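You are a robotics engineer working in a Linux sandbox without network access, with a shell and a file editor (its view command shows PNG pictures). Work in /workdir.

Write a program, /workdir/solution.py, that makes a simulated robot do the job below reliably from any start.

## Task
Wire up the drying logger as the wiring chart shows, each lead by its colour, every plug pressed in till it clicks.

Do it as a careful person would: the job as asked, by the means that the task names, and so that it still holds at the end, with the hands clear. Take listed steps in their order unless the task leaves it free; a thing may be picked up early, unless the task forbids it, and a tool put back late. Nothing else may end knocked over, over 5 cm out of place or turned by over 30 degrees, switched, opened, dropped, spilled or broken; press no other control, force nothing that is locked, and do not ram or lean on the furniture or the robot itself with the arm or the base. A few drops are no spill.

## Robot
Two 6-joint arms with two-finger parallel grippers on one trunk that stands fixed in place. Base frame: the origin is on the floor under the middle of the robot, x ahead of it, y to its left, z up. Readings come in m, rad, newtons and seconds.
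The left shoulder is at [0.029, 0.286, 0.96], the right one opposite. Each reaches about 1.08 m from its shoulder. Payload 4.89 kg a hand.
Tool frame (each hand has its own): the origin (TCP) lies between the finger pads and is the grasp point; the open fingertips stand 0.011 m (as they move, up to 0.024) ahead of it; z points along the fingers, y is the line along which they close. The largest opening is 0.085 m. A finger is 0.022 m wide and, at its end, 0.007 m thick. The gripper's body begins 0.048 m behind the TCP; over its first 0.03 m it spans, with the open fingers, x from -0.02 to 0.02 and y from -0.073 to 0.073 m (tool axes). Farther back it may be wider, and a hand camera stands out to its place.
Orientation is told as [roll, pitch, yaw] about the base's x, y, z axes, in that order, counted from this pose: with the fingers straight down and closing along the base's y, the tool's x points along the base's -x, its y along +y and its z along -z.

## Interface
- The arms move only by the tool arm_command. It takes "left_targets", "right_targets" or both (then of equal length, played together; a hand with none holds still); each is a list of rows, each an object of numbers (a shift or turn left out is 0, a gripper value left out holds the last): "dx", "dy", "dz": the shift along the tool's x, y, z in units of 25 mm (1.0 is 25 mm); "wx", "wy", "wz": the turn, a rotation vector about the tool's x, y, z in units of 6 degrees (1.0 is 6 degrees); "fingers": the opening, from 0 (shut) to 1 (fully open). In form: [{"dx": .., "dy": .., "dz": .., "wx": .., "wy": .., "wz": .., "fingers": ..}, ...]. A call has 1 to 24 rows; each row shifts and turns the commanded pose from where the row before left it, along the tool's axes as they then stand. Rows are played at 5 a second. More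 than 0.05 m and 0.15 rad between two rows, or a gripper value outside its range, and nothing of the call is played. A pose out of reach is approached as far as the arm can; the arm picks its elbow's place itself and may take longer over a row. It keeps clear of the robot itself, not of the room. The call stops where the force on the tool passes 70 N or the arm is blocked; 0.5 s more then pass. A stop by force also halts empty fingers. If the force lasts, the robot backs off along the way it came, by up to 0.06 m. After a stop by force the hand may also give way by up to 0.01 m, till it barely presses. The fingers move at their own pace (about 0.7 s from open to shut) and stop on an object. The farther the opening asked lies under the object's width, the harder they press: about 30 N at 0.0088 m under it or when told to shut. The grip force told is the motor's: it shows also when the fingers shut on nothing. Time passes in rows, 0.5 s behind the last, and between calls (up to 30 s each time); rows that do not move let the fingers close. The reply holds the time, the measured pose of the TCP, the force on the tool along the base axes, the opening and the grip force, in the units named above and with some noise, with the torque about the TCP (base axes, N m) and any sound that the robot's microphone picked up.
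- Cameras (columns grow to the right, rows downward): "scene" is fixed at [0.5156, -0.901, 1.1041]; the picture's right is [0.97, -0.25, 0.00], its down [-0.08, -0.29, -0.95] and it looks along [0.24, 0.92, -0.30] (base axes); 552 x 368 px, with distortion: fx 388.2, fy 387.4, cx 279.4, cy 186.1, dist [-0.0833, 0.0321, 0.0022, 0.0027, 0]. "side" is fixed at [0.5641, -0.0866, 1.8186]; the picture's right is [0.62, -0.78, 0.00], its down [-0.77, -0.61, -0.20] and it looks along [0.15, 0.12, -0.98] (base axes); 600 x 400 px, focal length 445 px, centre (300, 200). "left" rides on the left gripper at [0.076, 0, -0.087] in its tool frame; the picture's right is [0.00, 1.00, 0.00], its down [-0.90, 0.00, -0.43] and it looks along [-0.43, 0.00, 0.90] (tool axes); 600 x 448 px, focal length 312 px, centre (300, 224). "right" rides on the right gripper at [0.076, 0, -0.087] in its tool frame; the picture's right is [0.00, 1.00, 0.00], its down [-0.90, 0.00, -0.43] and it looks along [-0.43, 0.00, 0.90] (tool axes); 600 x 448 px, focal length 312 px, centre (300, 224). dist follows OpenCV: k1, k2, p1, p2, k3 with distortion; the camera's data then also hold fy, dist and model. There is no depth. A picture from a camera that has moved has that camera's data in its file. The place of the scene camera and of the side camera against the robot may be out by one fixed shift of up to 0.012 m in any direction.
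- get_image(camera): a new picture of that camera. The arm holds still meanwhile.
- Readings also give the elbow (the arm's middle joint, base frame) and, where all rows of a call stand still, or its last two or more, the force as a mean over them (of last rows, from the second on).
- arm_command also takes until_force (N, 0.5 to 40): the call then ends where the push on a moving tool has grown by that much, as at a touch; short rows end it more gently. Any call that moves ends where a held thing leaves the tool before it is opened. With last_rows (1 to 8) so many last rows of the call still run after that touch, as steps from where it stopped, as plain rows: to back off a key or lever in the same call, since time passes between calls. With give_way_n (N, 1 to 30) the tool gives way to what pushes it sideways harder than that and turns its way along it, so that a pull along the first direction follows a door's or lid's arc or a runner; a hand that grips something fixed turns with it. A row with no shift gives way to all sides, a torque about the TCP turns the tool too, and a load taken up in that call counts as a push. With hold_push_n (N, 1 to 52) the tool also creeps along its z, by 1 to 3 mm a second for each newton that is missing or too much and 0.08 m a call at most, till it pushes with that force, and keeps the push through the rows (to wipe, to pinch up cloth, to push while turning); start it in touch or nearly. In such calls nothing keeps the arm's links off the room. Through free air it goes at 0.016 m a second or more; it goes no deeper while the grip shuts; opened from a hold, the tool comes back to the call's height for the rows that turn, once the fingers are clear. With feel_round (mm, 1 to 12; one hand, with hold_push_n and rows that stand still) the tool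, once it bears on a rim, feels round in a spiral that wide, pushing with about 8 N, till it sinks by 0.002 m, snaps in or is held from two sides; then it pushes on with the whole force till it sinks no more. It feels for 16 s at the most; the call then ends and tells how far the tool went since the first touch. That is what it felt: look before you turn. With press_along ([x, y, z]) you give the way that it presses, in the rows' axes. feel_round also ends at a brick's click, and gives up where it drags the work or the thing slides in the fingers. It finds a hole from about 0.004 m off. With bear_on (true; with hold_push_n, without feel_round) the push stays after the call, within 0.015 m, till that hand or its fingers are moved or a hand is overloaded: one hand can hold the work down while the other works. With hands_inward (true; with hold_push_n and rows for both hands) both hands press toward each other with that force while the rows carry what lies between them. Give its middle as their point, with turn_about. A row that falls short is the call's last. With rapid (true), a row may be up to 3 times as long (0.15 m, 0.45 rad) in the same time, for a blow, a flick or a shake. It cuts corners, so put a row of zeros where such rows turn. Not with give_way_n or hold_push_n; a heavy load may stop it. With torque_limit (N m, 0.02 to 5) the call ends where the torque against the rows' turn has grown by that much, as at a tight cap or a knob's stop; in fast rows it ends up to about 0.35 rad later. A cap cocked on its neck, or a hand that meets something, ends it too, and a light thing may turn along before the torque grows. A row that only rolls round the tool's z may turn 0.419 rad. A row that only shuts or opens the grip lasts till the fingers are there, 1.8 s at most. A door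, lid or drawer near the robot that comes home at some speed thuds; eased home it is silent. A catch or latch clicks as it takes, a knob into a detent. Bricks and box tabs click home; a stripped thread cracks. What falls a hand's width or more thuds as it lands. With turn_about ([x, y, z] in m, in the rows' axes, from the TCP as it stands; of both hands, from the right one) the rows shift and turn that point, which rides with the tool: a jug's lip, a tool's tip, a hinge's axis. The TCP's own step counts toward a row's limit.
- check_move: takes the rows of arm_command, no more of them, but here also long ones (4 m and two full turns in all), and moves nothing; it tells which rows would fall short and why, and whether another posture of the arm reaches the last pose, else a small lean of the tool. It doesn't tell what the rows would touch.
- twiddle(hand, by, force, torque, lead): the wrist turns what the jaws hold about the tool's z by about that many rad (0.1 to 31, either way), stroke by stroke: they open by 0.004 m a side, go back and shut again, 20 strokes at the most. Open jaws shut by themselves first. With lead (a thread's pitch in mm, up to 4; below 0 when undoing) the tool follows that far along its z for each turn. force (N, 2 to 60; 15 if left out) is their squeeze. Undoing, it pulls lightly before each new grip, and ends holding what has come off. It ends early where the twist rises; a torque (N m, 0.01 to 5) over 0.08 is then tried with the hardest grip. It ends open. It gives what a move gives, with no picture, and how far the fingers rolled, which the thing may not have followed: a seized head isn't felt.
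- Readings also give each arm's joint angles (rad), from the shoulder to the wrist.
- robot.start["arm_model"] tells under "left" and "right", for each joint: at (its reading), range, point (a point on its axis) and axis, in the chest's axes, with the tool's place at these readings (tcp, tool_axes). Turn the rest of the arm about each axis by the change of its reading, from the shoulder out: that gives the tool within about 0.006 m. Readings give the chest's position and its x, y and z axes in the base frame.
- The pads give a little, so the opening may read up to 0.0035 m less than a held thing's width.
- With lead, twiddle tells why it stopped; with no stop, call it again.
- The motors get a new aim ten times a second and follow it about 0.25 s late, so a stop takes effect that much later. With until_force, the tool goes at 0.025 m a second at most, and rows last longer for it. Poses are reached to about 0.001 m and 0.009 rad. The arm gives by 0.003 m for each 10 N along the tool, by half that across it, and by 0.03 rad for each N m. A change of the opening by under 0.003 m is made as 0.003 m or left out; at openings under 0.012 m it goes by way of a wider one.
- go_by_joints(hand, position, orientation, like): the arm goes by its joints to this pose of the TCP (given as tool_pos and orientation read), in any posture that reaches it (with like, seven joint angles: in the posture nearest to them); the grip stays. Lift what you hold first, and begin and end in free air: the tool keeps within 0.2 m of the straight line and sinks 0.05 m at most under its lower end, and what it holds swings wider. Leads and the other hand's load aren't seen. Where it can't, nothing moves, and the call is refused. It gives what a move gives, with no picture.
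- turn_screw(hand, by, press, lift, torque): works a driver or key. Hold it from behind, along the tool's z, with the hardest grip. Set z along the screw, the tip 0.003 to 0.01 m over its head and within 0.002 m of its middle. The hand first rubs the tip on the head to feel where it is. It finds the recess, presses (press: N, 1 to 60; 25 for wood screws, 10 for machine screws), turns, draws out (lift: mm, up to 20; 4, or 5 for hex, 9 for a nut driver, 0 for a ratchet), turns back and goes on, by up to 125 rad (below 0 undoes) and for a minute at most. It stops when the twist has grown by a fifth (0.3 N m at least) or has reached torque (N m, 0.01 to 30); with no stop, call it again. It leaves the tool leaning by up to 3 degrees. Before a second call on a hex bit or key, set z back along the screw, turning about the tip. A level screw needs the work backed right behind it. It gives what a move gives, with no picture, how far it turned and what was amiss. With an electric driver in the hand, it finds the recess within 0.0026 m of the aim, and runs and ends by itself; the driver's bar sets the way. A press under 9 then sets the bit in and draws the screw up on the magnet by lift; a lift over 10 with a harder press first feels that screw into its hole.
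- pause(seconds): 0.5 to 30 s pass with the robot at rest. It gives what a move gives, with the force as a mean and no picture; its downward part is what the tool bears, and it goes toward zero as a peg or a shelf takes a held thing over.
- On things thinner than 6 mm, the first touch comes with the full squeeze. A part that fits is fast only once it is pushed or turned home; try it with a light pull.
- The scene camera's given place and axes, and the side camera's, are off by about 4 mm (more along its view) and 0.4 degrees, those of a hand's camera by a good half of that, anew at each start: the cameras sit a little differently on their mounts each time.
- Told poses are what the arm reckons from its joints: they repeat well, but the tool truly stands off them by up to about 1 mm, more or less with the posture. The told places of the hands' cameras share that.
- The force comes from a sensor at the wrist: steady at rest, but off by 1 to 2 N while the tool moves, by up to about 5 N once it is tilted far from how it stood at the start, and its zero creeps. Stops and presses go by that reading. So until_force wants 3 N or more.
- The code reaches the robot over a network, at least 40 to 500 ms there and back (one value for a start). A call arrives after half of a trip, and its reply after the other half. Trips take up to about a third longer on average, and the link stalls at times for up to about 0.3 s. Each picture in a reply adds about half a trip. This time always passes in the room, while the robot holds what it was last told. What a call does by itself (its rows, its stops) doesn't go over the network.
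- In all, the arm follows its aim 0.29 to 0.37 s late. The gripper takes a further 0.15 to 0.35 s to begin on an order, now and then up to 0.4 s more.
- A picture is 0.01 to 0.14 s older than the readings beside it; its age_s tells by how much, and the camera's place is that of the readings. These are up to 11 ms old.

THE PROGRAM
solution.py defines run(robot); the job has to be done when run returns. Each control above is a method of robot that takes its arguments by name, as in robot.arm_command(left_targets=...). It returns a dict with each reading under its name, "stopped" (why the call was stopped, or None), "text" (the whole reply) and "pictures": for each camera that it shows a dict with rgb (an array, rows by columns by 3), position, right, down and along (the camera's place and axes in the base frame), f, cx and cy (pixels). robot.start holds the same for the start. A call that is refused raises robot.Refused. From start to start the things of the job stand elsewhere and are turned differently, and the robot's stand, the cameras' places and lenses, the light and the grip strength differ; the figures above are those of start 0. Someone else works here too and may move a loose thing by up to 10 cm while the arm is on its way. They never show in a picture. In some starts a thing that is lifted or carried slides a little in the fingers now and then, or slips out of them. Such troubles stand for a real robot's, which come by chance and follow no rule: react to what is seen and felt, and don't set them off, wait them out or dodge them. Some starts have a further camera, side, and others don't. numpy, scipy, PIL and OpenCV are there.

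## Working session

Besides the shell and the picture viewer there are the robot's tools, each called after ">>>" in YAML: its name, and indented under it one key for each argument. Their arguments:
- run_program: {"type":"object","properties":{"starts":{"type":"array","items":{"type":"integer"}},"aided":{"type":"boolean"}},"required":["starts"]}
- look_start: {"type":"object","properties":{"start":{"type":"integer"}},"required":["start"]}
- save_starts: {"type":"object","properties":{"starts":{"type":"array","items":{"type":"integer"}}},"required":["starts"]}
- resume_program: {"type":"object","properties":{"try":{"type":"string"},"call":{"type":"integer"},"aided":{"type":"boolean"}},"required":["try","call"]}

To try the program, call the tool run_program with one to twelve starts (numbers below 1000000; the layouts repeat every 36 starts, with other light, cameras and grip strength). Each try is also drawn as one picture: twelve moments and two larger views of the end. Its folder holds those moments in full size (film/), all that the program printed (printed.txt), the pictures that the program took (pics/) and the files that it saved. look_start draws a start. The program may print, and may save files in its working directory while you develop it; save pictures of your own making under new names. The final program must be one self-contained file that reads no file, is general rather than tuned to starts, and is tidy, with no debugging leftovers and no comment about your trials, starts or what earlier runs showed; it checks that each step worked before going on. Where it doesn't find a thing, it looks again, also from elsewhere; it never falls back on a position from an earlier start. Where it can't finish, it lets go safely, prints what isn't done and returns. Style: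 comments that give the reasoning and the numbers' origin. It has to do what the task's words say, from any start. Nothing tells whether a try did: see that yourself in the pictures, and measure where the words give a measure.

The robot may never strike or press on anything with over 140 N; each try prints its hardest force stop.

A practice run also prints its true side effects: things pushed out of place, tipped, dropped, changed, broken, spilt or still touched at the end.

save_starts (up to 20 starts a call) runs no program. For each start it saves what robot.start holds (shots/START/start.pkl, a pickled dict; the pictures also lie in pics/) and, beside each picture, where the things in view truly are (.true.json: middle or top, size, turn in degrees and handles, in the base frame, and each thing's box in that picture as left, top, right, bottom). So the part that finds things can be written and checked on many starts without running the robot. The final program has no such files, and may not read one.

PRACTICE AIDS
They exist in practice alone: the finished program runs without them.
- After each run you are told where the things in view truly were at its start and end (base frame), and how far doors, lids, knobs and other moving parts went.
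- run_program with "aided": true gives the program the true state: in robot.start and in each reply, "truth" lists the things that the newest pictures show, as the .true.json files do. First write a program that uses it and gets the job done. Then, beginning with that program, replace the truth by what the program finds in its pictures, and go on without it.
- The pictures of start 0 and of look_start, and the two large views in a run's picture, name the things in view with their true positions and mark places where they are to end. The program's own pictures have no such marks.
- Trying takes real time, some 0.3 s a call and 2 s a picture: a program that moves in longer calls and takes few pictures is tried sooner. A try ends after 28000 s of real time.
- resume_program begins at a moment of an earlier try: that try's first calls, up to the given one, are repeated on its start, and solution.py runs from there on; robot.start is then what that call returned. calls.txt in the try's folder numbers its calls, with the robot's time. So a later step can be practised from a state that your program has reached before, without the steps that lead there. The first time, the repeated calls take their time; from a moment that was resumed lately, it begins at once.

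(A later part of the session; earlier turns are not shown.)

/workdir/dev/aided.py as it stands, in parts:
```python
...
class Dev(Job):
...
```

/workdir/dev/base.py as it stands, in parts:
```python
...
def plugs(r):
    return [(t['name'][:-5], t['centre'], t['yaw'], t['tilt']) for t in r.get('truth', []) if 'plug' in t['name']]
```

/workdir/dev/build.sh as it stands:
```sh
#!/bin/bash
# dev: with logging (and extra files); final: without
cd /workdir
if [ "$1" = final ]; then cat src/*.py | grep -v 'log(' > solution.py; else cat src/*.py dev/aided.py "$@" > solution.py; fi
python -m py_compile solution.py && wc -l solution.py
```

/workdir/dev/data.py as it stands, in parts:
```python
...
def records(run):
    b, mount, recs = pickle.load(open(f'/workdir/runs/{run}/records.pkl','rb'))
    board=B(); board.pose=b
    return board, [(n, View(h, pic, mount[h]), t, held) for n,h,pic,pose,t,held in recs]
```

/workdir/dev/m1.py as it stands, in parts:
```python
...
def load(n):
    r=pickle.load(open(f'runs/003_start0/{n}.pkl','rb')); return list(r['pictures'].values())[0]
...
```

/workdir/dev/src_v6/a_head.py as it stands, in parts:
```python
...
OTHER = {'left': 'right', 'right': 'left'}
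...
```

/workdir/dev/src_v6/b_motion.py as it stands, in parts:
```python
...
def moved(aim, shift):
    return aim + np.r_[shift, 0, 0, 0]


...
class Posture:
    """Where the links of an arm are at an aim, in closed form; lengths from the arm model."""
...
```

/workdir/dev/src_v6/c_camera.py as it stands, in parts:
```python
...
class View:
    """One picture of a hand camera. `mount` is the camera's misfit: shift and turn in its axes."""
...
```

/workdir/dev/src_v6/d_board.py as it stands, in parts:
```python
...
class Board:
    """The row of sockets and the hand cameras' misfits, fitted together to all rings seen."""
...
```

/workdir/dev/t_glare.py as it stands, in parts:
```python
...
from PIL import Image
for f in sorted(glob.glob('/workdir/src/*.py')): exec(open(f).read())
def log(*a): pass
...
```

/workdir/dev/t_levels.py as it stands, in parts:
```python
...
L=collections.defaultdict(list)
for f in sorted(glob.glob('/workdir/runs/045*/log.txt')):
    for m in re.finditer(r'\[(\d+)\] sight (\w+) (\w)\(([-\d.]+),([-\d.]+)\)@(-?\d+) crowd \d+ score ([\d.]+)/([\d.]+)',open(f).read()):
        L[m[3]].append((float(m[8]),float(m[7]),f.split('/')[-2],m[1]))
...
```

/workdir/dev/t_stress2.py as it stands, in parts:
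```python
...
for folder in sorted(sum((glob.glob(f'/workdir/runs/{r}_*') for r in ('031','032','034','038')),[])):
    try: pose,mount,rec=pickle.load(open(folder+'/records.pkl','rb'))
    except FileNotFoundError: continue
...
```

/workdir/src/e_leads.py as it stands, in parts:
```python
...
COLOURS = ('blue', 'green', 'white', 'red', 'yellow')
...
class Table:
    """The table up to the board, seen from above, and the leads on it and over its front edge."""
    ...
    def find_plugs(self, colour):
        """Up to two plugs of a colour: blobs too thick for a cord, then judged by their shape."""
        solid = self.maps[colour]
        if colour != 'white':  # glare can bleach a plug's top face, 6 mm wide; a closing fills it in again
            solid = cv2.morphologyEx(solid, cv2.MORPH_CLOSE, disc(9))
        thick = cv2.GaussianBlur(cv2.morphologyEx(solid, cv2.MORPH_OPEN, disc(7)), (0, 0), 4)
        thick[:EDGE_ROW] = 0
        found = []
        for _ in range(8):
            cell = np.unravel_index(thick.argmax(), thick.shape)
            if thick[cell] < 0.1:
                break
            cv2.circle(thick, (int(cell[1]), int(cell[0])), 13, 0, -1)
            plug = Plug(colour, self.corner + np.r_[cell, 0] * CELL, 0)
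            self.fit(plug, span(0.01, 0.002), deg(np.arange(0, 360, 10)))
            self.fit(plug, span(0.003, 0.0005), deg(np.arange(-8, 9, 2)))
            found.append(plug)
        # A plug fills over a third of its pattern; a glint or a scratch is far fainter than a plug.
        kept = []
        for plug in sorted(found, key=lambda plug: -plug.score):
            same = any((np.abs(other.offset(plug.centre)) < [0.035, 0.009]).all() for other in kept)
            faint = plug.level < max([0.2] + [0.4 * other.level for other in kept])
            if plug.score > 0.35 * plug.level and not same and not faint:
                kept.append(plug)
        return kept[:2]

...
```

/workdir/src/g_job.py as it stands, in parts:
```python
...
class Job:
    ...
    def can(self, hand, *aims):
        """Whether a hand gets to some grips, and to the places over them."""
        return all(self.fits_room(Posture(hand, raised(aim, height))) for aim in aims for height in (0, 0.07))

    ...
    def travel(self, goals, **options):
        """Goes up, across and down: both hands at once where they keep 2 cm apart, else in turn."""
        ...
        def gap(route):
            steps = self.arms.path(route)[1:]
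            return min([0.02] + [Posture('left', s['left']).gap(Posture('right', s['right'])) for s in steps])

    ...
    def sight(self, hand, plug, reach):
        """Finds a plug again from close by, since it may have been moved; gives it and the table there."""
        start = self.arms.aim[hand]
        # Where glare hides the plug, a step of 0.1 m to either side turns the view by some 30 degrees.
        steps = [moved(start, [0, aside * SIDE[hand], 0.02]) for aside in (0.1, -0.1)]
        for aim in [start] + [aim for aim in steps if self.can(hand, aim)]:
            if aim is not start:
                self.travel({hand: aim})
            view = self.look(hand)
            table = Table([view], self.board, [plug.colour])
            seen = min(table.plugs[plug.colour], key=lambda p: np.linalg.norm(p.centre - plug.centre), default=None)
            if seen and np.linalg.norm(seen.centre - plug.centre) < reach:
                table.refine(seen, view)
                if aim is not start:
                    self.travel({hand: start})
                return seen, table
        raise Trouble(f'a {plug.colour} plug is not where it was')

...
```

```bash
cd /workdir; grep -h "BLIND\|TROUBLE\|sight\|^pick\|make room" runs/046_start274/log.txt | head -70 | cut -c1-170; echo; grep -h -B7 -A5 "left the tool" runs/045_*/log.txt | cut -c1-150 | head -60
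```

```text
BLIND 1 room 1 held []
   [35] sight right w(0.8245,0.0082)@16 crowd 0 score 0.67/0.87 err [ 0.3 -0.4] 1 90
pick right w(0.8245,0.0082)@16 off -4 floor 0.2
make room right [-0.04 -0.09  0.    0.31  0.    0.35]
BLIND 1 room 2 held ['right']
   [47] sight left w(0.8090,0.0602)@18 crowd 0 score 0.79/0.51 err [-0.8 -2. ] 0 90
pick left w(0.8090,0.0602)@18 off 0 floor -0.6
BLIND 2 room 2 held []
   [114] sight right g(0.7770,0.1688)@-18 crowd 0 score 0.83/0.36 err [-2.  -0.1] -4 90
pick right g(0.7770,0.1688)@-18 off 0 floor 0.3
make room right [ 0.   -0.07  0.    0.84  0.    0.35]
BLIND 1 room 1 held ['right']
TROUBLE green the arms are in each other's way
BLIND 1 room 2 held []
   [140] sight left b(0.8256,0.2958)@2 crowd 0 score 0.92/0.51 err [-0.4 -0. ] -3 90
BLIND 1 room 1 held []
   [161] sight right b(0.7837,0.2794)@2 crowd 0 score 0.73/0.50 err [-1.2  1.6] -2 90
pick right b(0.7837,0.2794)@2 off 0 floor 0.4
make room right [ 0.   -0.07  0.    0.49  0.    0.35]
BLIND 1 room 1 held ['right']
TROUBLE blue the arms are in each other's way
BLIND 1 room 1 held []
   [189] sight left b(0.8194,0.3508)@18 crowd 0 score 0.75/0.73 err [-0.5  0.5] 2 90
BLIND 1 room 1 held []
   [210] sight right b(0.7855,0.2799)@8 crowd 0 score 0.71/0.51 err [-1.3  1.4] 0 90
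pick right b(0.7855,0.2799)@8 off 0 floor 0.4
make room right [ 0.   -0.07  0.    0.65  0.    0.35]
BLIND 1 room 1 held ['right']
TROUBLE blue the arms are in each other's way
BLIND 2 room 2 held []
TROUBLE red a red plug is not where it was
BLIND 1 room 2 held []
   [262] sight left r(0.7043,-0.0998)@16 crowd 0 score 0.47/0.34 err [-4.2 -1.2] 1 90
pick left r(0.7043,-0.0998)@16 off 0 floor -0.6
make room left [ 0.    0.07  0.   -0.54  0.   -0.7 ]
BLIND 1 room 1 held ['left']
TROUBLE red the arms are in each other's way
BLIND 1 room 2 held []
   [293] sight right b(0.7845,0.2814)@16 crowd 0 score 0.71/0.53 err [-1.2  1.4] -1 90
pick right b(0.7845,0.2814)@16 off 0 floor 0.5
make room right [ 0.   -0.09  0.    0.51  0.    0.35]
BLIND 1 room 2 held ['right']
   [305] sight left b(0.7844,0.3274)@28 crowd 0 score 0.84/0.35 err [-2.4 -0.7] 1 90
pick left b(0.7844,0.3274)@28 off 0 floor -0.6
BLIND 1 room 2 held []
   [367] sight right g(0.7786,0.1698)@0 crowd 13 score 0.85/0.52 err [-1.4  0.7] 1 90
pick right g(0.7786,0.1698)@0 off 0 floor 0.1
make room right [ 0.01 -0.07  0.    0.79  0.    0.7 ]
BLIND 1 room 2 held ['right']
   [379] sight left g(0.7893,0.2195)@12 crowd 0 score 0.96/0.37 err [-2.2 -1.6] -1 90
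pick left g(0.7893,0.2195)@12 off 0 floor -0.4
BLIND 1 room 2 held []
   [440] sight right y(0.7614,-0.3225)@34 crowd 0 score 0.70/0.30 err [-1.9  0.5] 3 90
BLIND 2 room 2 held []
   [461] sight left y(0.7072,-0.2650)@10 crowd 3 score 0.73/0.24 err [-3.8 -1.8] 8 90
pick left y(0.7072,-0.2650)@10 off 0 floor -0.5
make room left [ 0.    0.05  0.   -0.7   0.   -0.7 ]
BLIND 1 room 1 held ['left']
TROUBLE yellow the arms are in each other's way
BLIND 1 room 1 held []
TROUBLE yellow a yellow plug is not where it was
BLIND 1 room 1 held []
TROUBLE yellow a yellow plug is not where it was
BLIND 2 room 2 held []
   [516] sight left r(0.7018,-0.1017)@10 crowd 0 score 0.84/0.43 err [-6.5 -1.7] 3 90
pick left r(0.7018,-0.1017)@10 off 0 floor -0.5
make room left [ 0.    0.07  0.   -0.7   0.   -0.35]
BLIND 1 room 1 held ['left']
TROUBLE red the arms are in each other's way
BLIND 1 room 1 held []

  released z 0.8154 -0.1
  bear left 7.0 12.4 0.0129  [ 0.2 -1.4]
  bear left 5.5 19.6 0.0129  [-1.3 -0.5]
  bear left 1.0 21.4 0.0129 snap [-0.8  1.6]
  bear left -3.7 24.6 0.0129  [-1.8 -0.7]
  eased left 24.6 -> 6.8 z 0.8198
  released z 0.8198 -0.1
   [77] 153.4 stopped stopped in row 1 (left hand): the held thing left the tool; the commanded pose is now the measured one heard None 0.0091 0.0236
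  SHOULDER left [ 0.3  0.4 26.7] [1.  0.8 1.1] 0.0091
  bear left 11.5 9.7 0.0091  [-0.8  1.1]
  bear left 11.1 16.9 0.0095  [-0.2  0.2]
  eased left 16.9 -> 7.5 z 0.8412
  released z 0.8414 0.1
--
  bear right 8.4 10.6 0.0129  [-1.9  0. ]
  bear right 7.0 16.8 0.0129  [-2.6 -0.7]
  bear right 5.6 23.6 0.0129  [ 0.7 -1.4]
  bear right 0.8 25.1 0.0129 snap [ 0.7 -1.4]
  bear right -5.1 26.3 0.0129  [-0.7  0.2]
  eased right 24.0 -> 6.8 z 0.8148
  released z 0.815 -0.4
   [237] 497.8 stopped stopped in row 1 (right hand): the held thing left the tool; the commanded pose is now the measured one heard None 0.0129 0.009
  SHOULDER right [ 0.5 -0.5 27.5] [-1.1 -0.3  3.5] 0.0091
  bear right 11.3 12.3 0.0087  [-0.9  0.1]
  bear right 11.1 21.4 0.0091  [-1.4 -0.3]
  eased right 19.1 -> 7.6 z 0.8421
  released z 0.8423 -0.5
--
  released z 0.8212 -0.1
  bear left 7.4 12.8 0.0129  [-2.4  0.8]
  bear left 5.8 19.2 0.0129  [-0.4 -0.2]
  bear left 1.2 21.9 0.0129 snap [0.7 0. ]
  bear left -4.0 22.9 0.0129  [-1.4  0.1]
  eased left 23.9 -> 7.0 z 0.8106
  released z 0.8105 0.1
   [167] 316.1 stopped stopped in row 1 (left hand): the held thing left the tool; the commanded pose is now the measured one heard None 0.0085 0.0237
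  SHOULDER left [ 0.2 -0.  27.5] [ 0.9 -0.5  0.3] 0.0085
  bear left 11.6 9.6 0.0081  [-1.9  0.5]
  bear left 11.0 18.1 0.0085  [-2.9  0.5]
  eased left 19.1 -> 7.8 z 0.8371
  released z 0.8372 -0.2
--
  released z 0.8193 0.5
  bear right 7.4 13.4 0.0127  [-1.3  0.5]
  bear right 5.9 20.6 0.0127  [-0.5 -1.4]
  bear right 1.3 24.0 0.0127 snap [ 0.  -1.5]
  bear right -0.7 29.4 0.0127  [-0.6 -2.4]
  eased right 28.8 -> 7.4 z 0.8127
  released z 0.8127 0.0
   [145] 291.6 stopped stopped in row 1 (right hand): the held thing left the tool; the commanded pose is now the measured one heard None 0.0237 0.009
  SHOULDER right [-0.5  0.6 27.2] [-0.1  0.   5.5] 0.0092
  bear right 11.6 14.4 0.0092  [-1.6  0.7]
  bear right 11.4 24.1 0.0096  [-0.8 -0.5]
  eased right 23.5 -> 5.6 z 0.8367
  released z 0.837 0.2
--
  released z 0.8205 -0.2
  bear right 6.9 17.0 0.0127  [-1.2  0.7]
  bear right 5.6 22.4 0.0127  [-0.2 -0.4]
  bear right 1.7 24.3 0.0127 snap [ 0.2 -0.2]
```

```bash
cd /workdir && grep -h "BLIND\|TROUBLE\|sight" runs/046_start445/log.txt runs/046_start449/log.txt | cut -c1-130 | awk '/BLIND/{b=$0;next}{print b" | "$0}' | sed 's/crowd.*err/err/' | head -90
```

```text
BLIND 1 room 1 held [] |    [33] sight left y(0.7854,-0.2751)@-8 err [-2.5 -0.5] -3 90
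BLIND 1 room 1 held ['left'] | TROUBLE yellow the arms are in each other's way
BLIND 1 room 1 held [] |    [64] sight left w(0.7791,-0.0179)@-14 err [-0.2  0.5] 3 90
BLIND 1 room 2 held ['left'] |    [76] sight right w(0.7642,-0.0725)@-20 err [1.1 0.2] 1 90
BLIND 1 room 2 held [] |    [126] sight left r(0.7423,-0.1331)@-8 err [-5.7  0.1] -2 90
BLIND 1 room 2 held ['left'] |    [138] sight right r(0.7407,-0.1893)@-12 err [-2.3 -0.5] 3 90
BLIND 1 room 1 held [] |    [189] sight left y(0.7869,-0.2757)@-10 err [-2.1 -0.3] -1 90
BLIND 1 room 1 held ['left'] | TROUBLE yellow the arms are in each other's way
BLIND 1 room 2 held [] |    [220] sight left y(0.7876,-0.2760)@-12 err [-2.3 -0.8] -1 90
BLIND 1 room 1 held ['left'] | TROUBLE yellow the arms are in each other's way
BLIND 2 room 2 held [] |    [253] sight left y(0.7889,-0.2767)@-10 err [-2.3  0.4] 2 90
BLIND 1 room 1 held ['left'] | TROUBLE yellow the arms are in each other's way
BLIND 1 room 2 held [] |    [283] sight left b(0.7930,0.2063)@6 err [-2.3 -0.9] -4 90
BLIND 1 room 2 held [] |    [304] sight right g(0.8076,0.0902)@0 err [-0.4  0.1] 2 90
BLIND 1 room 1 held ['right'] | TROUBLE green the arms are in each other's way
BLIND 1 room 2 held [] |    [333] sight right g(0.8089,0.0906)@0 err [-0.1 -0.4] -1 90
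BLIND 1 room 1 held ['right'] | TROUBLE green the arms are in each other's way
BLIND 1 room 2 held [] |    [362] sight right g(0.8096,0.0910)@2 err [-0.4  0.2] -1 90
BLIND 1 room 1 held ['right'] | TROUBLE green the arms are in each other's way
BLIND 1 room 2 held [] |    [391] sight right g(0.8105,0.0915)@4 err [-0.5 -0.3] 0 90
BLIND 1 room 1 held ['right'] | TROUBLE green the arms are in each other's way
BLIND 1 room 2 held [] |    [420] sight right g(0.8103,0.0917)@6 err [-0.7 -0. ] 0 90
BLIND 1 room 1 held ['right'] | TROUBLE green the arms are in each other's way
BLIND 1 room 2 held [] |    [451] sight right g(0.8118,0.0922)@12 err [-0.3 -0.3] 0 90
BLIND 1 room 2 held ['right'] |    [463] sight left g(0.8108,0.1442)@10 err [-0.3 -0.3] -1 90
BLIND 1 room 2 held [] |    [517] sight right b(0.7753,0.1217)@-20 err [-0.7 -0.2] -1 90
BLIND 1 room 2 held ['right'] |    [529] sight left b(0.7853,0.2616)@10 err [-1.  -0.8] -1 90
BLIND 1 room 2 held [] |    [576] sight left y(0.7895,-0.2773)@-14 err [-1.5 -0.1] -1 90
BLIND 1 room 1 held ['left'] | TROUBLE yellow the arms are in each other's way
BLIND 1 room 2 held [] |    [603] sight left y(0.7899,-0.2777)@-16 err [-2.1 -0.7] -2 90
BLIND 1 room 1 held ['left'] | TROUBLE yellow the arms are in each other's way
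BLIND 1 room 2 held [] |    [630] sight left y(0.7917,-0.2780)@-16 err [-1.5  0.1] -1 90
BLIND 1 room 1 held ['left'] | TROUBLE yellow the arms are in each other's way
BLIND 1 room 2 held [] |    [657] sight left y(0.7916,-0.2783)@-18 err [-2.4 -0.4] -3 90
BLIND 1 room 1 held ['left'] | TROUBLE yellow the arms are in each other's way
BLIND 1 room 2 held [] |    [684] sight left y(0.7925,-0.2788)@-18 err [-1.7  0.2] -2 90
BLIND 1 room 1 held ['left'] | TROUBLE yellow the arms are in each other's way
BLIND 1 room 2 held [] |    [711] sight left y(0.7934,-0.2786)@-18 err [-2.8  0.1] -2 90
BLIND 1 room 1 held ['left'] | TROUBLE yellow the arms are in each other's way
BLIND 1 room 2 held [] |    [738] sight left y(0.7933,-0.2797)@-18 err [-1.7 -0.7] -2 90
BLIND 1 room 1 held ['left'] | TROUBLE yellow the arms are in each other's way
BLIND 1 room 2 held [] |    [765] sight left y(0.7928,-0.2795)@-18 err [-2.1 -0.8] -1 90
BLIND 1 room 1 held ['left'] | TROUBLE yellow the arms are in each other's way
BLIND 1 room 2 held [] |    [792] sight left y(0.7921,-0.2792)@-20 err [-2.9 -0.7] -3 90
BLIND 1 room 1 held ['left'] | TROUBLE yellow the arms are in each other's way
BLIND 1 room 2 held [] |    [819] sight left y(0.7928,-0.2797)@-20 err [-2.4 -0. ] -2 90
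BLIND 1 room 1 held ['left'] | TROUBLE yellow the arms are in each other's way
BLIND 1 room 2 held [] |    [846] sight left y(0.7944,-0.2809)@-24 err [-1.7 -0.4] -1 90
BLIND 1 room 2 held ['left'] |    [858] sight right y(0.7825,-0.3297)@-22 err [-0.8  0.2] 1 90
BLIND 1 room 2 held [] |    [40] sight left y(0.7723,-0.2551)@-12 err [-2.8  0.1] -3 90
BLIND 1 room 1 held ['left'] | TROUBLE yellow the arms are in each other's way
BLIND 2 room 2 held [] |    [80] sight left y(0.7716,-0.2547)@-16 err [-3.9  0.2] 6 90
BLIND 1 room 2 held ['left'] |    [92] sight right y(0.7665,-0.3099)@-24 err [-1.6 -0.6] 4 90
BLIND 1 room 2 held [] |    [149] sight left b(0.7766,0.3291)@-10 err [-1.4 -0.3] -4 90
BLIND 1 room 1 held [] |    [182] sight right b(0.7280,0.2889)@-12 err [-0.2  0.5] 0 90
BLIND 1 room 1 held ['right'] | TROUBLE blue the arms are in each other's way
BLIND 1 room 1 held [] |    [223] sight right b(0.7281,0.2892)@-12 err [-0.9 -0.4] -1 90
BLIND 1 room 1 held ['right'] | TROUBLE blue the arms are in each other's way
BLIND 1 room 1 held [] |    [264] sight right b(0.7294,0.2895)@-8 err [-0.6  0.2] 0 90
BLIND 1 room 1 held ['right'] | TROUBLE blue the arms are in each other's way
BLIND 1 room 1 held [] |    [305] sight right b(0.7308,0.2900)@-4 err [-0.2 -0.2] 0 90
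BLIND 1 room 1 held ['right'] | TROUBLE blue the arms are in each other's way
BLIND 1 room 2 held [] |    [346] sight right r(0.7528,-0.0906)@0 err [-0.3  1.3] 2 90
BLIND 1 room 1 held [] |    [374] sight left g(0.8024,0.0867)@6 err [-1.8 -0.6] -4 90
BLIND 1 room 2 held [] |    [404] sight left w(0.7558,0.0273)@6 err [-0.4 -1.4] -1 90
BLIND 1 room 2 held [] |    [434] sight left w(0.7454,0.0475)@10 err [-0.8 -1.1] 0 90
BLIND 1 room 1 held [] |    [463] sight right w(0.7779,-0.0249)@12 err [ 1.5 -1.9] 0 90
BLIND 1 room 2 held ['right'] |    [475] sight left w(0.7459,0.0667)@22 err [ 0.2 -1.8] 1 90
BLIND 1 room 2 held [] |    [530] sight right g(0.8002,0.0350)@0 err [-0.8 -0.2] 3 90
BLIND 1 room 2 held ['right'] |    [542] sight left g(0.7929,0.1397)@20 err [-1.4 -0.2] 0 90
BLIND 1 room 2 held [] |    [589] sight left r(0.7170,-0.0075)@18 err [-4.5 -0.3] -2 90
BLIND 1 room 2 held ['left'] |    [601] sight right r(0.7455,-0.1437)@-14 err [-1.7  0.3] 2 90
BLIND 1 room 2 held ['left'] |    [607] sight right r(0.7455,-0.1439)@-14 err [-1.7  0.1] 2 90
BLIND 1 room 1 held [] |    [651] sight right b(0.7312,0.2900)@0 err [-0.8  0. ] 0 90
BLIND 1 room 1 held ['right'] | TROUBLE blue the arms are in each other's way
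BLIND 1 room 1 held [] |    [678] sight right b(0.7309,0.2907)@2 err [-1.1 -0.2] -1 90
BLIND 1 room 1 held ['right'] | TROUBLE blue the arms are in each other's way
BLIND 1 room 2 held [] |    [705] sight right b(0.7319,0.2911)@4 err [-1.1  0.3] -1 90
BLIND 1 room 2 held ['right'] |    [717] sight left b(0.7692,0.3732)@26 err [-0.4 -0.8] 0 90
```

```bash
cd /workdir && python3 - <<'E'
p='/workdir/src/g_job.py'; s=open(p).read()
old=s[s.index("        start = self.arms.aim[hand]\n        # Where glare"):s.index("            if aim is not start:\n                self.travel({hand: aim})")]
new='''        start, other = self.arms.aim[hand], Posture(OTHER[hand], self.arms.aim[OTHER[hand]])
        # Where glare hides the plug, a step of 0.1 m back or aside turns the view by 20 to 30 degrees.
        steps = [moved(start, step) for step in ([-0.1, 0, 0], [0, 0.1, 0.02], [0, -0.1, 0.02])]
        for aim in [start] + [aim for aim in steps if self.can(hand, aim) and Posture(hand, aim).gap(other) > 0.02]:
'''
open(p,'w').write(s.replace(old,new))
E
sed -n '/def sight/,/planning grips/p' src/g_job.py
cat > dev/t_faint.py <<'E'
"""How strong are things that pass the shape test without being plugs?"""
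import sys,re,glob,pickle,collections
exec(''.join(open(f).read() for f in sorted(glob.glob('/workdir/src/*.py'))).replace('max([0.2] +','max([0.05] +').replace('thick[cell] < 0.1:','thick[cell] < 0.08:'))
def log(*a): pass
cv2.setNumThreads(1); n=0; out=[]
for folder in sorted(glob.glob('/workdir/runs/'+sys.argv[1])):
    pose,mount,rec=pickle.load(open(folder+'/records.pkl','rb')); b=Board(); b.pose=pose
    calls={int(x) for x in re.findall(r'\[(\d+)\] sight',open(folder+'/log.txt').read())}
    for r in rec:
        if r[0] in calls or abs(r[3][0][2]-pose[2]-.29)<.005 and r[0]%3==0:
            T=Table([View(r[1],r[2],mount[r[1]])],b,COLOURS); n+=1
            for c in COLOURS:
                for p in T.plugs[c]:
                    if p.level<.26: out.append((c,round(float(p.level),2),round(float(p.score/p.level),2),folder[-8:],r[0],p.centre[:2].round(3).tolist()))
print(n,collections.Counter(o[0] for o in out))
for c in COLOURS: print(*sorted([o for o in out if o[0]==c],reverse=True)[:7],sep='\n')
E
(OMP_NUM_THREADS=1 timeout 560 python3 dev/t_faint.py '031_*' > v/fa.txt 2>&1 &) ; OMP_NUM_THREADS=1 timeout 560 python3 dev/t_faint.py '045_*' > v/fb.txt 2>&1; sleep 10; cat v/fa.txt v/fb.txt
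```

```text
    def sight(self, hand, plug, reach):
        """Finds a plug again from close by, since it may have been moved; gives it and the table there."""
        start, other = self.arms.aim[hand], Posture(OTHER[hand], self.arms.aim[OTHER[hand]])
        # Where glare hides the plug, a step of 0.1 m back or aside turns the view by 20 to 30 degrees.
        steps = [moved(start, step) for step in ([-0.1, 0, 0], [0, 0.1, 0.02], [0, -0.1, 0.02])]
        for aim in [start] + [aim for aim in steps if self.can(hand, aim) and Posture(hand, aim).gap(other) > 0.02]:
            if aim is not start:
                self.travel({hand: aim})
            view = self.look(hand)
            table = Table([view], self.board, [plug.colour])
            seen = min(table.plugs[plug.colour], key=lambda p: np.linalg.norm(p.centre - plug.centre), default=None)
            if seen and np.linalg.norm(seen.centre - plug.centre) < reach:
                table.refine(seen, view)
                if aim is not start:
                    self.travel({hand: start})
                return seen, table
        raise Trouble(f'a {plug.colour} plug is not where it was')

    # ---- planning grips
243 Counter({'red': 163, 'white': 81, 'yellow': 79, 'green': 4, 'blue': 1})
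('blue', 0.06, 0.63, 'start473', 302, [0.775, -0.102])
('green', 0.26, 0.88, 'start445', 198, [0.811, 0.147])
('green', 0.25, 0.69, 'start445', 195, [0.81, 0.09])
('green', 0.25, 0.49, 'start449', 124, [0.796, 0.141])
('green', 0.24, 0.72, 'start445', 75, [0.81, 0.09])
('white', 0.25, 0.55, 'start424', 122, [0.827, 0.146])
('white', 0.25, 0.49, 'start454', 348, [0.771, 0.162])
('white', 0.24, 0.61, 'start474', 238, [0.692, 0.034])
('white', 0.24, 0.4, 'start454', 95, [0.765, 0.192])
('white', 0.23, 0.53, 'start449', 323, [0.764, -0.044])
('white', 0.23, 0.53, 'start442', 216, [0.748, -0.167])
('white', 0.23, 0.47, 'start474', 225, [0.634, -0.061])
('red', 0.26, 0.67, 'start404', 297, [0.827, 0.067])
('red', 0.25, 0.82, 'start462', 253, [0.843, 0.219])
('red', 0.25, 0.62, 'start491', 324, [0.843, 0.112])
('red', 0.25, 0.48, 'start473', 240, [0.811, 0.109])
('red', 0.24, 0.47, 'start449', 314, [0.83, -0.004])
('red', 0.24, 0.38, 'start474', 92, [0.833, 0.085])
('red', 0.22, 0.74, 'start454', 104, [0.841, 0.321])
('yellow', 0.22, 0.63, 'start274', 347, [0.785, -0.368])
('yellow', 0.13, 0.47, 'start442', 90, [0.715, 0.387])
('yellow', 0.12, 0.77, 'start423', 115, [0.811, 0.524])
('yellow', 0.11, 0.76, 'start423', 96, [0.813, 0.525])
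('yellow', 0.11, 0.52, 'start423', 115, [0.802, 0.488])
('yellow', 0.11, 0.51, 'start423', 106, [0.808, 0.484])
('yellow', 0.11, 0.46, 'start442', 81, [0.774, 0.175])
```

```bash
cd /workdir && sleep 45; cat v/fa.txt | grep -v "'white'\|'red'," ; head -1 v/fa.txt; pgrep -fa t_faint; grep -n -B3 -A6 "faint = " src/e_leads.py
```

```text
('blue', 0.08, 0.63, 'start209', 303, [0.806, -0.038])

('yellow', 0.18, 0.54, 'start192', 69, [0.72, 0.379])
('yellow', 0.11, 0.7, 'start192', 97, [0.806, 0.505])
('yellow', 0.11, 0.67, 'start194', 37, [0.804, -0.096])
('yellow', 0.1, 0.71, 'start198', 270, [0.814, 0.525])
('yellow', 0.1, 0.64, 'start198', 267, [0.803, 0.489])
('yellow', 0.1, 0.64, 'start196', 216, [0.719, 0.389])
('yellow', 0.1, 0.53, 'start198', 204, [0.817, 0.525])
266 Counter({'red': 153, 'yellow': 129, 'white': 52, 'blue': 1})
124-        kept = []
125-        for plug in sorted(found, key=lambda plug: -plug.score):
126-            same = any((np.abs(other.offset(plug.centre)) < [0.035, 0.009]).all() for other in kept)
127:            faint = plug.level < max([0.2] + [0.4 * other.level for other in kept])
128-            if plug.score > 0.35 * plug.level and not same and not faint:
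129-                kept.append(plug)
130-        return kept[:2]
131-
132-    def fit(self, plug, shifts, turns):
133-        """Moves a plug to where its body and boot are filled and their surroundings are not.
```

```bash
cd /workdir && cat > dev/x_side.py <<'E'

_sight, _look = Dev.sight, Dev.look
Dev.blind, Dev.count = 0, 0
def sight(self, hand, plug, reach):
    self.count += 1
    self.blind = 2 if self.count % 5 == 3 else 1
    log('BLIND', self.blind, 'held', list(self.held))
    try: return _sight(self, hand, plug, reach)
    finally: self.blind = 0
def look(self, hand):
    v = _look(self, hand)
    if self.blind:
        self.blind -= 1; v.rgb[:] = 128
    return v
Dev.sight, Dev.look = sight, look
E
dev/build.sh dev/x_side.py
```

```text
1424 solution.py
```

>>> run_program:
  starts: [274,445,449]
  aided: true

```text
start 274: the program ran to its end; ended at 1003 s after 473 calls; force stops 0; side effects: none; picture: runs/047_start274/film.png
truly, at the start (base frame, m): green lead middle [0.675, 0.221, 0.744]; green plug middle [0.793, 0.223, 0.746], turned -102.0 degrees; green plug middle [0.781, 0.168, 0.746], turned -104.0 degrees; blue lead middle [0.712, 0.31, 0.743]; blue plug middle [0.823, 0.352, 0.746], turned -83.0 degrees; blue plug middle [0.828, 0.297, 0.746], turned -85.0 degrees; white lead middle [0.708, 0.007, 0.743]; white plug middle [0.811, 0.063, 0.746], turned -75.0 degrees; white plug middle [0.826, 0.009, 0.746], turned -75.0 degrees; yellow lead middle [0.681, -0.404, 0.743]; yellow plug middle [0.765, -0.321, 0.746], turned -59.0 degrees; yellow plug middle [0.794, -0.369, 0.746], turned -59.0 degrees; red lead middle [0.606, -0.153, 0.742]; red plug middle [0.71, -0.097, 0.746], turned -75.0 degrees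; red plug middle [0.724, -0.151, 0.746], turned -75.0 degrees
truly, at the end (base frame, m): green lead middle [0.866, 0.224, 0.796]; green plug middle [0.885, 0.33, 0.797], turned 83.0 degrees; green plug middle [0.885, 0.115, 0.801], turned 102.0 degrees; blue lead middle [0.862, 0.105, 0.797]; blue plug middle [0.885, 0.215, 0.797], turned 82.0 degrees; blue plug middle [0.885, 0.001, 0.801], turned 103.0 degrees; white lead middle [0.866, -0.046, 0.798]; white plug middle [0.885, 0.039, 0.801], turned 85.0 degrees; white plug middle [0.885, -0.16, 0.797], turned 104.0 degrees; yellow lead middle [0.863, -0.141, 0.8]; yellow plug middle [0.885, -0.037, 0.801], turned 82.0 degrees; yellow plug middle [0.885, -0.255, 0.797], turned 100.0 degrees; red lead middle [0.868, -0.211, 0.808]; red plug middle [0.885, -0.075, 0.801], turned 82.0 degrees; red plug middle [0.885, -0.35, 0.797], turned 105.0 degrees
Trying again: a blue plug is not where it was.
Trying again: a yellow plug is not where it was.
All ten plugs clicked home.

start 445: the program ran to its end; ended at 715 s after 372 calls; force stops 0; side effects: none; picture: runs/047_start445/film.png
truly, at the start (base frame, m): green lead middle [0.697, 0.123, 0.744]; green plug middle [0.813, 0.147, 0.746], turned -92.0 degrees; green plug middle [0.81, 0.09, 0.746], turned -92.0 degrees; blue lead middle [0.68, 0.214, 0.743]; blue plug middle [0.788, 0.263, 0.746], turned -80.0 degrees; blue plug middle [0.797, 0.208, 0.746], turned -80.0 degrees; white lead middle [0.663, -0.013, 0.743]; white plug middle [0.781, -0.019, 0.746], turned -107.0 degrees; white plug middle [0.765, -0.073, 0.746], turned -107.0 degrees; yellow lead middle [0.673, -0.293, 0.743]; yellow plug middle [0.79, -0.275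, 0.746], turned -95.0 degrees; yellow plug middle [0.785, -0.331, 0.746], turned -95.0 degrees; red lead middle [0.633, -0.151, 0.742]; red plug middle [0.75, -0.134, 0.746], turned -96.0 degrees; red plug middle [0.745, -0.19, 0.746], turned -96.0 degrees
truly, at the end (base frame, m): green lead middle [0.87, 0.225, 0.797]; green plug middle [0.885, 0.33, 0.797], turned 84.0 degrees; green plug middle [0.885, 0.115, 0.801], turned 100.0 degrees; blue lead middle [0.861, 0.11, 0.797]; blue plug middle [0.885, 0.215, 0.797], turned 82.0 degrees; blue plug middle [0.885, 0.001, 0.801], turned 102.0 degrees; white lead middle [0.857, -0.054, 0.792]; white plug middle [0.885, 0.039, 0.801], turned 82.0 degrees; white plug middle [0.885, -0.16, 0.797], turned 101.0 degrees; yellow lead middle [0.862, -0.134, 0.793]; yellow plug middle [0.885, -0.037, 0.801], turned 83.0 degrees; yellow plug middle [0.885, -0.255, 0.797], turned 100.0 degrees; red lead middle [0.867, -0.212, 0.81]; red plug middle [0.885, -0.075, 0.801], turned 80.0 degrees; red plug middle [0.885, -0.35, 0.797], turned 96.0 degrees
All ten plugs clicked home.

start 449: the program ran to its end; ended at 1157 s after 600 calls; force stops 0; side effects: none; picture: runs/047_start449/film.png
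truly, at the start (base frame, m): green lead middle [0.689, 0.09, 0.743]; green plug middle [0.795, 0.142, 0.746], turned -78.0 degrees; green plug middle [0.806, 0.088, 0.746], turned -80.0 degrees; blue lead middle [0.669, 0.369, 0.743]; blue plug middle [0.786, 0.385, 0.746], turned -96.0 degrees; blue plug middle [0.78, 0.329, 0.746], turned -96.0 degrees; white lead middle [0.656, -0.017, 0.745]; white plug middle [0.758, 0.029, 0.746], turned -83.0 degrees; white plug middle [0.779, -0.023, 0.746], turned -77.0 degrees; yellow lead middle [0.659, -0.265, 0.743]; yellow plug middle [0.777, -0.256, 0.746], turned -99.0 degrees; yellow plug middle [0.768, -0.311, 0.746], turned -99.0 degrees; red lead middle [0.639, -0.11, 0.743]; red plug middle [0.755, -0.091, 0.746], turned -92.0 degrees; red plug middle [0.752, -0.146, 0.746], turned -95.0 degrees
truly, at the end (base frame, m): green lead middle [0.864, 0.224, 0.796]; green plug middle [0.885, 0.33, 0.797], turned 81.0 degrees; green plug middle [0.885, 0.115, 0.801], turned 102.0 degrees; blue lead middle [0.862, 0.102, 0.794]; blue plug middle [0.885, 0.215, 0.797], turned 85.0 degrees; blue plug middle [0.885, 0.001, 0.801], turned 104.0 degrees; white lead middle [0.856, -0.06, 0.796]; white plug middle [0.885, 0.039, 0.801], turned 79.0 degrees; white plug middle [0.885, -0.16, 0.797], turned 100.0 degrees; yellow lead middle [0.861, -0.138, 0.792]; yellow plug middle [0.885, -0.037, 0.801], turned 84.0 degrees; yellow plug middle [0.885, -0.255, 0.797], turned 102.0 degrees; red lead middle [0.876, -0.232, 0.817]; red plug middle [0.885, -0.075, 0.801], turned 81.0 degrees; red plug middle [0.885, -0.35, 0.797], turned -95.0 degrees
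Trying again: a plug did not find its hole.
Trying again: a red plug points another way than it seemed to.
Trying again: a red plug points another way than it seemed to.
All ten plugs clicked home.
```

```bash
cd /workdir && grep -h "BLIND\|TROUBLE\|sight" runs/047_*/log.txt | cut -c1-130 | awk '/BLIND/{b=$0;next}{print b" | "$0}' | sed 's/crowd [0-9]* //' | head -70
```

```text
BLIND 1 held [] |    [35] sight right w(0.8241,0.0090)@18 score 0.79/0.75 err [0.1 0.5] 3 90
BLIND 1 held ['right'] |    [47] sight left w(0.8098,0.0613)@18 score 0.81/0.62 err [ 0.3 -1.3] 0 90
BLIND 2 held [] |    [99] sight right g(0.7770,0.1688)@-18 score 0.82/0.36 err [-2.1 -0.2] -4 90
BLIND 1 held ['right'] |    [111] sight left g(0.7889,0.2200)@10 score 0.91/0.43 err [-2.5 -1. ] -3 90
BLIND 1 held [] |    [165] sight left b(0.8258,0.2956)@2 score 0.91/0.53 err [-0.2 -0.2] -3 90
BLIND 1 held [] |    [185] sight left b(0.8207,0.3525)@8 score 0.83/0.81 err [-0.2  0.8] 1 90
BLIND 1 held [] |    [204] sight right b(0.7832,0.2783)@2 score 0.95/0.40 err [-1.8  0.5] -1 90
BLIND 2 held ['right'] | TROUBLE blue a blue plug is not where it was
BLIND 1 held [] |    [236] sight left r(0.7046,-0.0988)@14 score 0.56/0.52 err [-3.7 -0.4] -1 90
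BLIND 1 held ['left'] |    [248] sight right r(0.7203,-0.1500)@6 score 0.78/0.52 err [-1.7  0.4] 0 90
BLIND 1 held [] |    [309] sight right b(0.7833,0.2784)@0 score 0.92/0.40 err [-1.6  0.6] -2 90
BLIND 1 held ['right'] |    [321] sight left b(0.7819,0.3895)@26 score 0.91/0.49 err [-3.3 -1. ] -4 90
BLIND 2 held [] |    [376] sight right y(0.7623,-0.3223)@28 score 0.53/0.38 err [-1.   0.3] -3 90
BLIND 1 held [] | TROUBLE yellow a yellow plug is not where it was
BLIND 1 held [] |    [412] sight left y(0.7076,-0.2643)@-2 score 0.57/0.27 err [-3.4 -0.2] -3 90
BLIND 1 held ['left'] |    [424] sight right y(0.7843,-0.3649)@-14 score 0.77/0.34 err [-1.8  0.1] 0 90
BLIND 1 held [] |    [33] sight left y(0.7861,-0.2751)@-4 score 0.81/0.41 err [-1.9 -0.5] 1 90
BLIND 1 held ['left'] |    [45] sight right y(0.7812,-0.3315)@-8 score 0.80/0.42 err [-1.7 -1. ] -1 90
BLIND 2 held [] |    [97] sight left w(0.7777,-0.0177)@-12 score 0.96/0.52 err [-1.5  0.2] 5 90
BLIND 1 held ['left'] |    [109] sight right w(0.7654,-0.0732)@-22 score 0.89/0.37 err [ 1.5 -0.4] 0 90
BLIND 1 held [] |    [158] sight left r(0.7459,-0.1344)@-4 score 0.86/0.56 err [-2.  -0.9] 2 90
BLIND 1 held ['left'] |    [170] sight right r(0.7411,-0.1896)@-14 score 0.76/0.54 err [-1.9 -0.7] 2 90
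BLIND 1 held [] |    [222] sight left b(0.7931,0.2062)@6 score 0.79/0.45 err [-2.2 -1.1] -4 90
BLIND 2 held [] |    [245] sight right g(0.8075,0.0887)@-6 score 0.69/0.30 err [-0.4 -1.3] -4 90
BLIND 1 held ['right'] |    [257] sight left g(0.8092,0.1465)@0 score 0.86/0.31 err [-1.8  0.3] 2 90
BLIND 1 held [] |    [311] sight right b(0.7720,0.1196)@-14 score 0.85/0.39 err [-1.1 -0.2] 0 90
BLIND 1 held ['right'] |    [323] sight left b(0.7840,0.2616)@10 score 0.82/0.48 err [-2.2 -0.5] -2 90
BLIND 1 held [] |    [40] sight left y(0.7727,-0.2547)@-8 score 0.84/0.41 err [-2.4  0.6] 1 90
BLIND 1 held ['left'] |    [52] sight right y(0.7673,-0.3095)@-26 score 0.63/0.45 err [-1.1  0.1] 1 90
BLIND 2 held [] |    [110] sight left b(0.7764,0.3291)@-10 score 0.88/0.56 err [-1.6 -0.2] -4 90
BLIND 1 held [] |    [143] sight right b(0.7271,0.2890)@-14 score 0.88/0.46 err [-1.   0.2] 0 90
BLIND 1 held ['right'] |    [155] sight left b(0.7817,0.3837)@4 score 0.83/0.58 err [-1.3  0.1] -2 90
BLIND 1 held [] |    [216] sight right r(0.7530,-0.0913)@-2 score 0.80/0.53 err [-0.  -0.3] 0 90
BLIND 1 held [] |    [241] sight left g(0.8035,0.0871)@8 score 0.95/0.44 err [-0.7 -0.5] -2 90
BLIND 2 held [] |    [268] sight left w(0.7549,0.0271)@8 score 0.83/0.72 err [-1.3 -1.5] 1 90
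BLIND 1 held [] |    [293] sight left w(0.7455,0.0461)@10 score 0.83/0.69 err [-0.8 -1.4] 0 90
BLIND 1 held [] |    [317] sight right w(0.7778,-0.0233)@14 score 0.86/0.60 err [ 1.7 -0.3] 2 90
BLIND 1 held ['right'] |    [329] sight left w(0.7464,0.0660)@20 score 0.90/0.44 err [ 1.1 -0.8] 1 90
BLIND 1 held [] |    [375] sight right g(0.7989,0.0061)@-30 score 0.81/0.40 err [-0.9  0.8] 0 90
BLIND 2 held ['right'] |    [389] sight left g(0.7935,0.1394)@24 score 0.79/0.32 err [-0.9 -0.4] -1 90
BLIND 1 held [] |    [436] sight left r(0.7217,-0.0068)@22 score 0.84/0.50 err [ 0.5 -0.3] 0 90
BLIND 1 held [] |    [477] sight right r(0.7842,-0.1568)@144 score 0.86/0.63 err [-1.   3.9] -38 69
BLIND 1 held [] | TROUBLE red a plug did not find its hole
BLIND 1 held [] |    [538] sight right r(0.7375,-0.2154)@80 score 0.72/0.29 err [-14.2   0.9] 50 86
BLIND 1 held [] | TROUBLE red a red plug points another way than it seemed to
BLIND 1 held [] |    [550] sight right r(0.7376,-0.2145)@80 score 0.66/0.31 err [-13.7   1.6] 50 86
BLIND 1 held [] | TROUBLE red a red plug points another way than it seemed to
BLIND 2 held [] |    [564] sight right r(0.7500,-0.2100)@36 score 0.73/0.47 err [-0.7 -0.7] 6 86
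```

```bash
cd /workdir && dev/build.sh final && cp solution.py dev/final_v4.py && awk 'length>120' solution.py; diff dev/final_v3.py solution.py; grep -n "open(\|pickle\|truth\|log(" solution.py
```

```text
1329 solution.py
483c483,486
<         thick = cv2.GaussianBlur(cv2.morphologyEx(self.maps[colour], cv2.MORPH_OPEN, disc(7)), (0, 0), 4)
---
>         solid = self.maps[colour]
>         if colour != 'white':  # glare can bleach a plug's top face, 6 mm wide; a closing fills it in again
>             solid = cv2.morphologyEx(solid, cv2.MORPH_CLOSE, disc(9))
>         thick = cv2.GaussianBlur(cv2.morphologyEx(solid, cv2.MORPH_OPEN, disc(7)), (0, 0), 4)
780,783c783,792
<         view = self.look(hand)
<         table = Table([view], self.board, [plug.colour])
<         for seen in sorted(table.plugs[plug.colour], key=lambda p: np.linalg.norm(p.centre - plug.centre)):
<             if np.linalg.norm(seen.centre - plug.centre) < reach:
---
>         start, other = self.arms.aim[hand], Posture(OTHER[hand], self.arms.aim[OTHER[hand]])
>         # Where glare hides the plug, a step of 0.1 m back or aside turns the view by 20 to 30 degrees.
>         steps = [moved(start, step) for step in ([-0.1, 0, 0], [0, 0.1, 0.02], [0, -0.1, 0.02])]
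>         for aim in [start] + [aim for aim in steps if self.can(hand, aim) and Posture(hand, aim).gap(other) > 0.02]:
>             if aim is not start:
>                 self.travel({hand: aim})
>             view = self.look(hand)
>             table = Table([view], self.board, [plug.colour])
>             seen = min(table.plugs[plug.colour], key=lambda p: np.linalg.norm(p.centre - plug.centre), default=None)
>             if seen and np.linalg.norm(seen.centre - plug.centre) < reach:
784a794,795
>                 if aim is not start:
>                     self.travel({hand: start})
```

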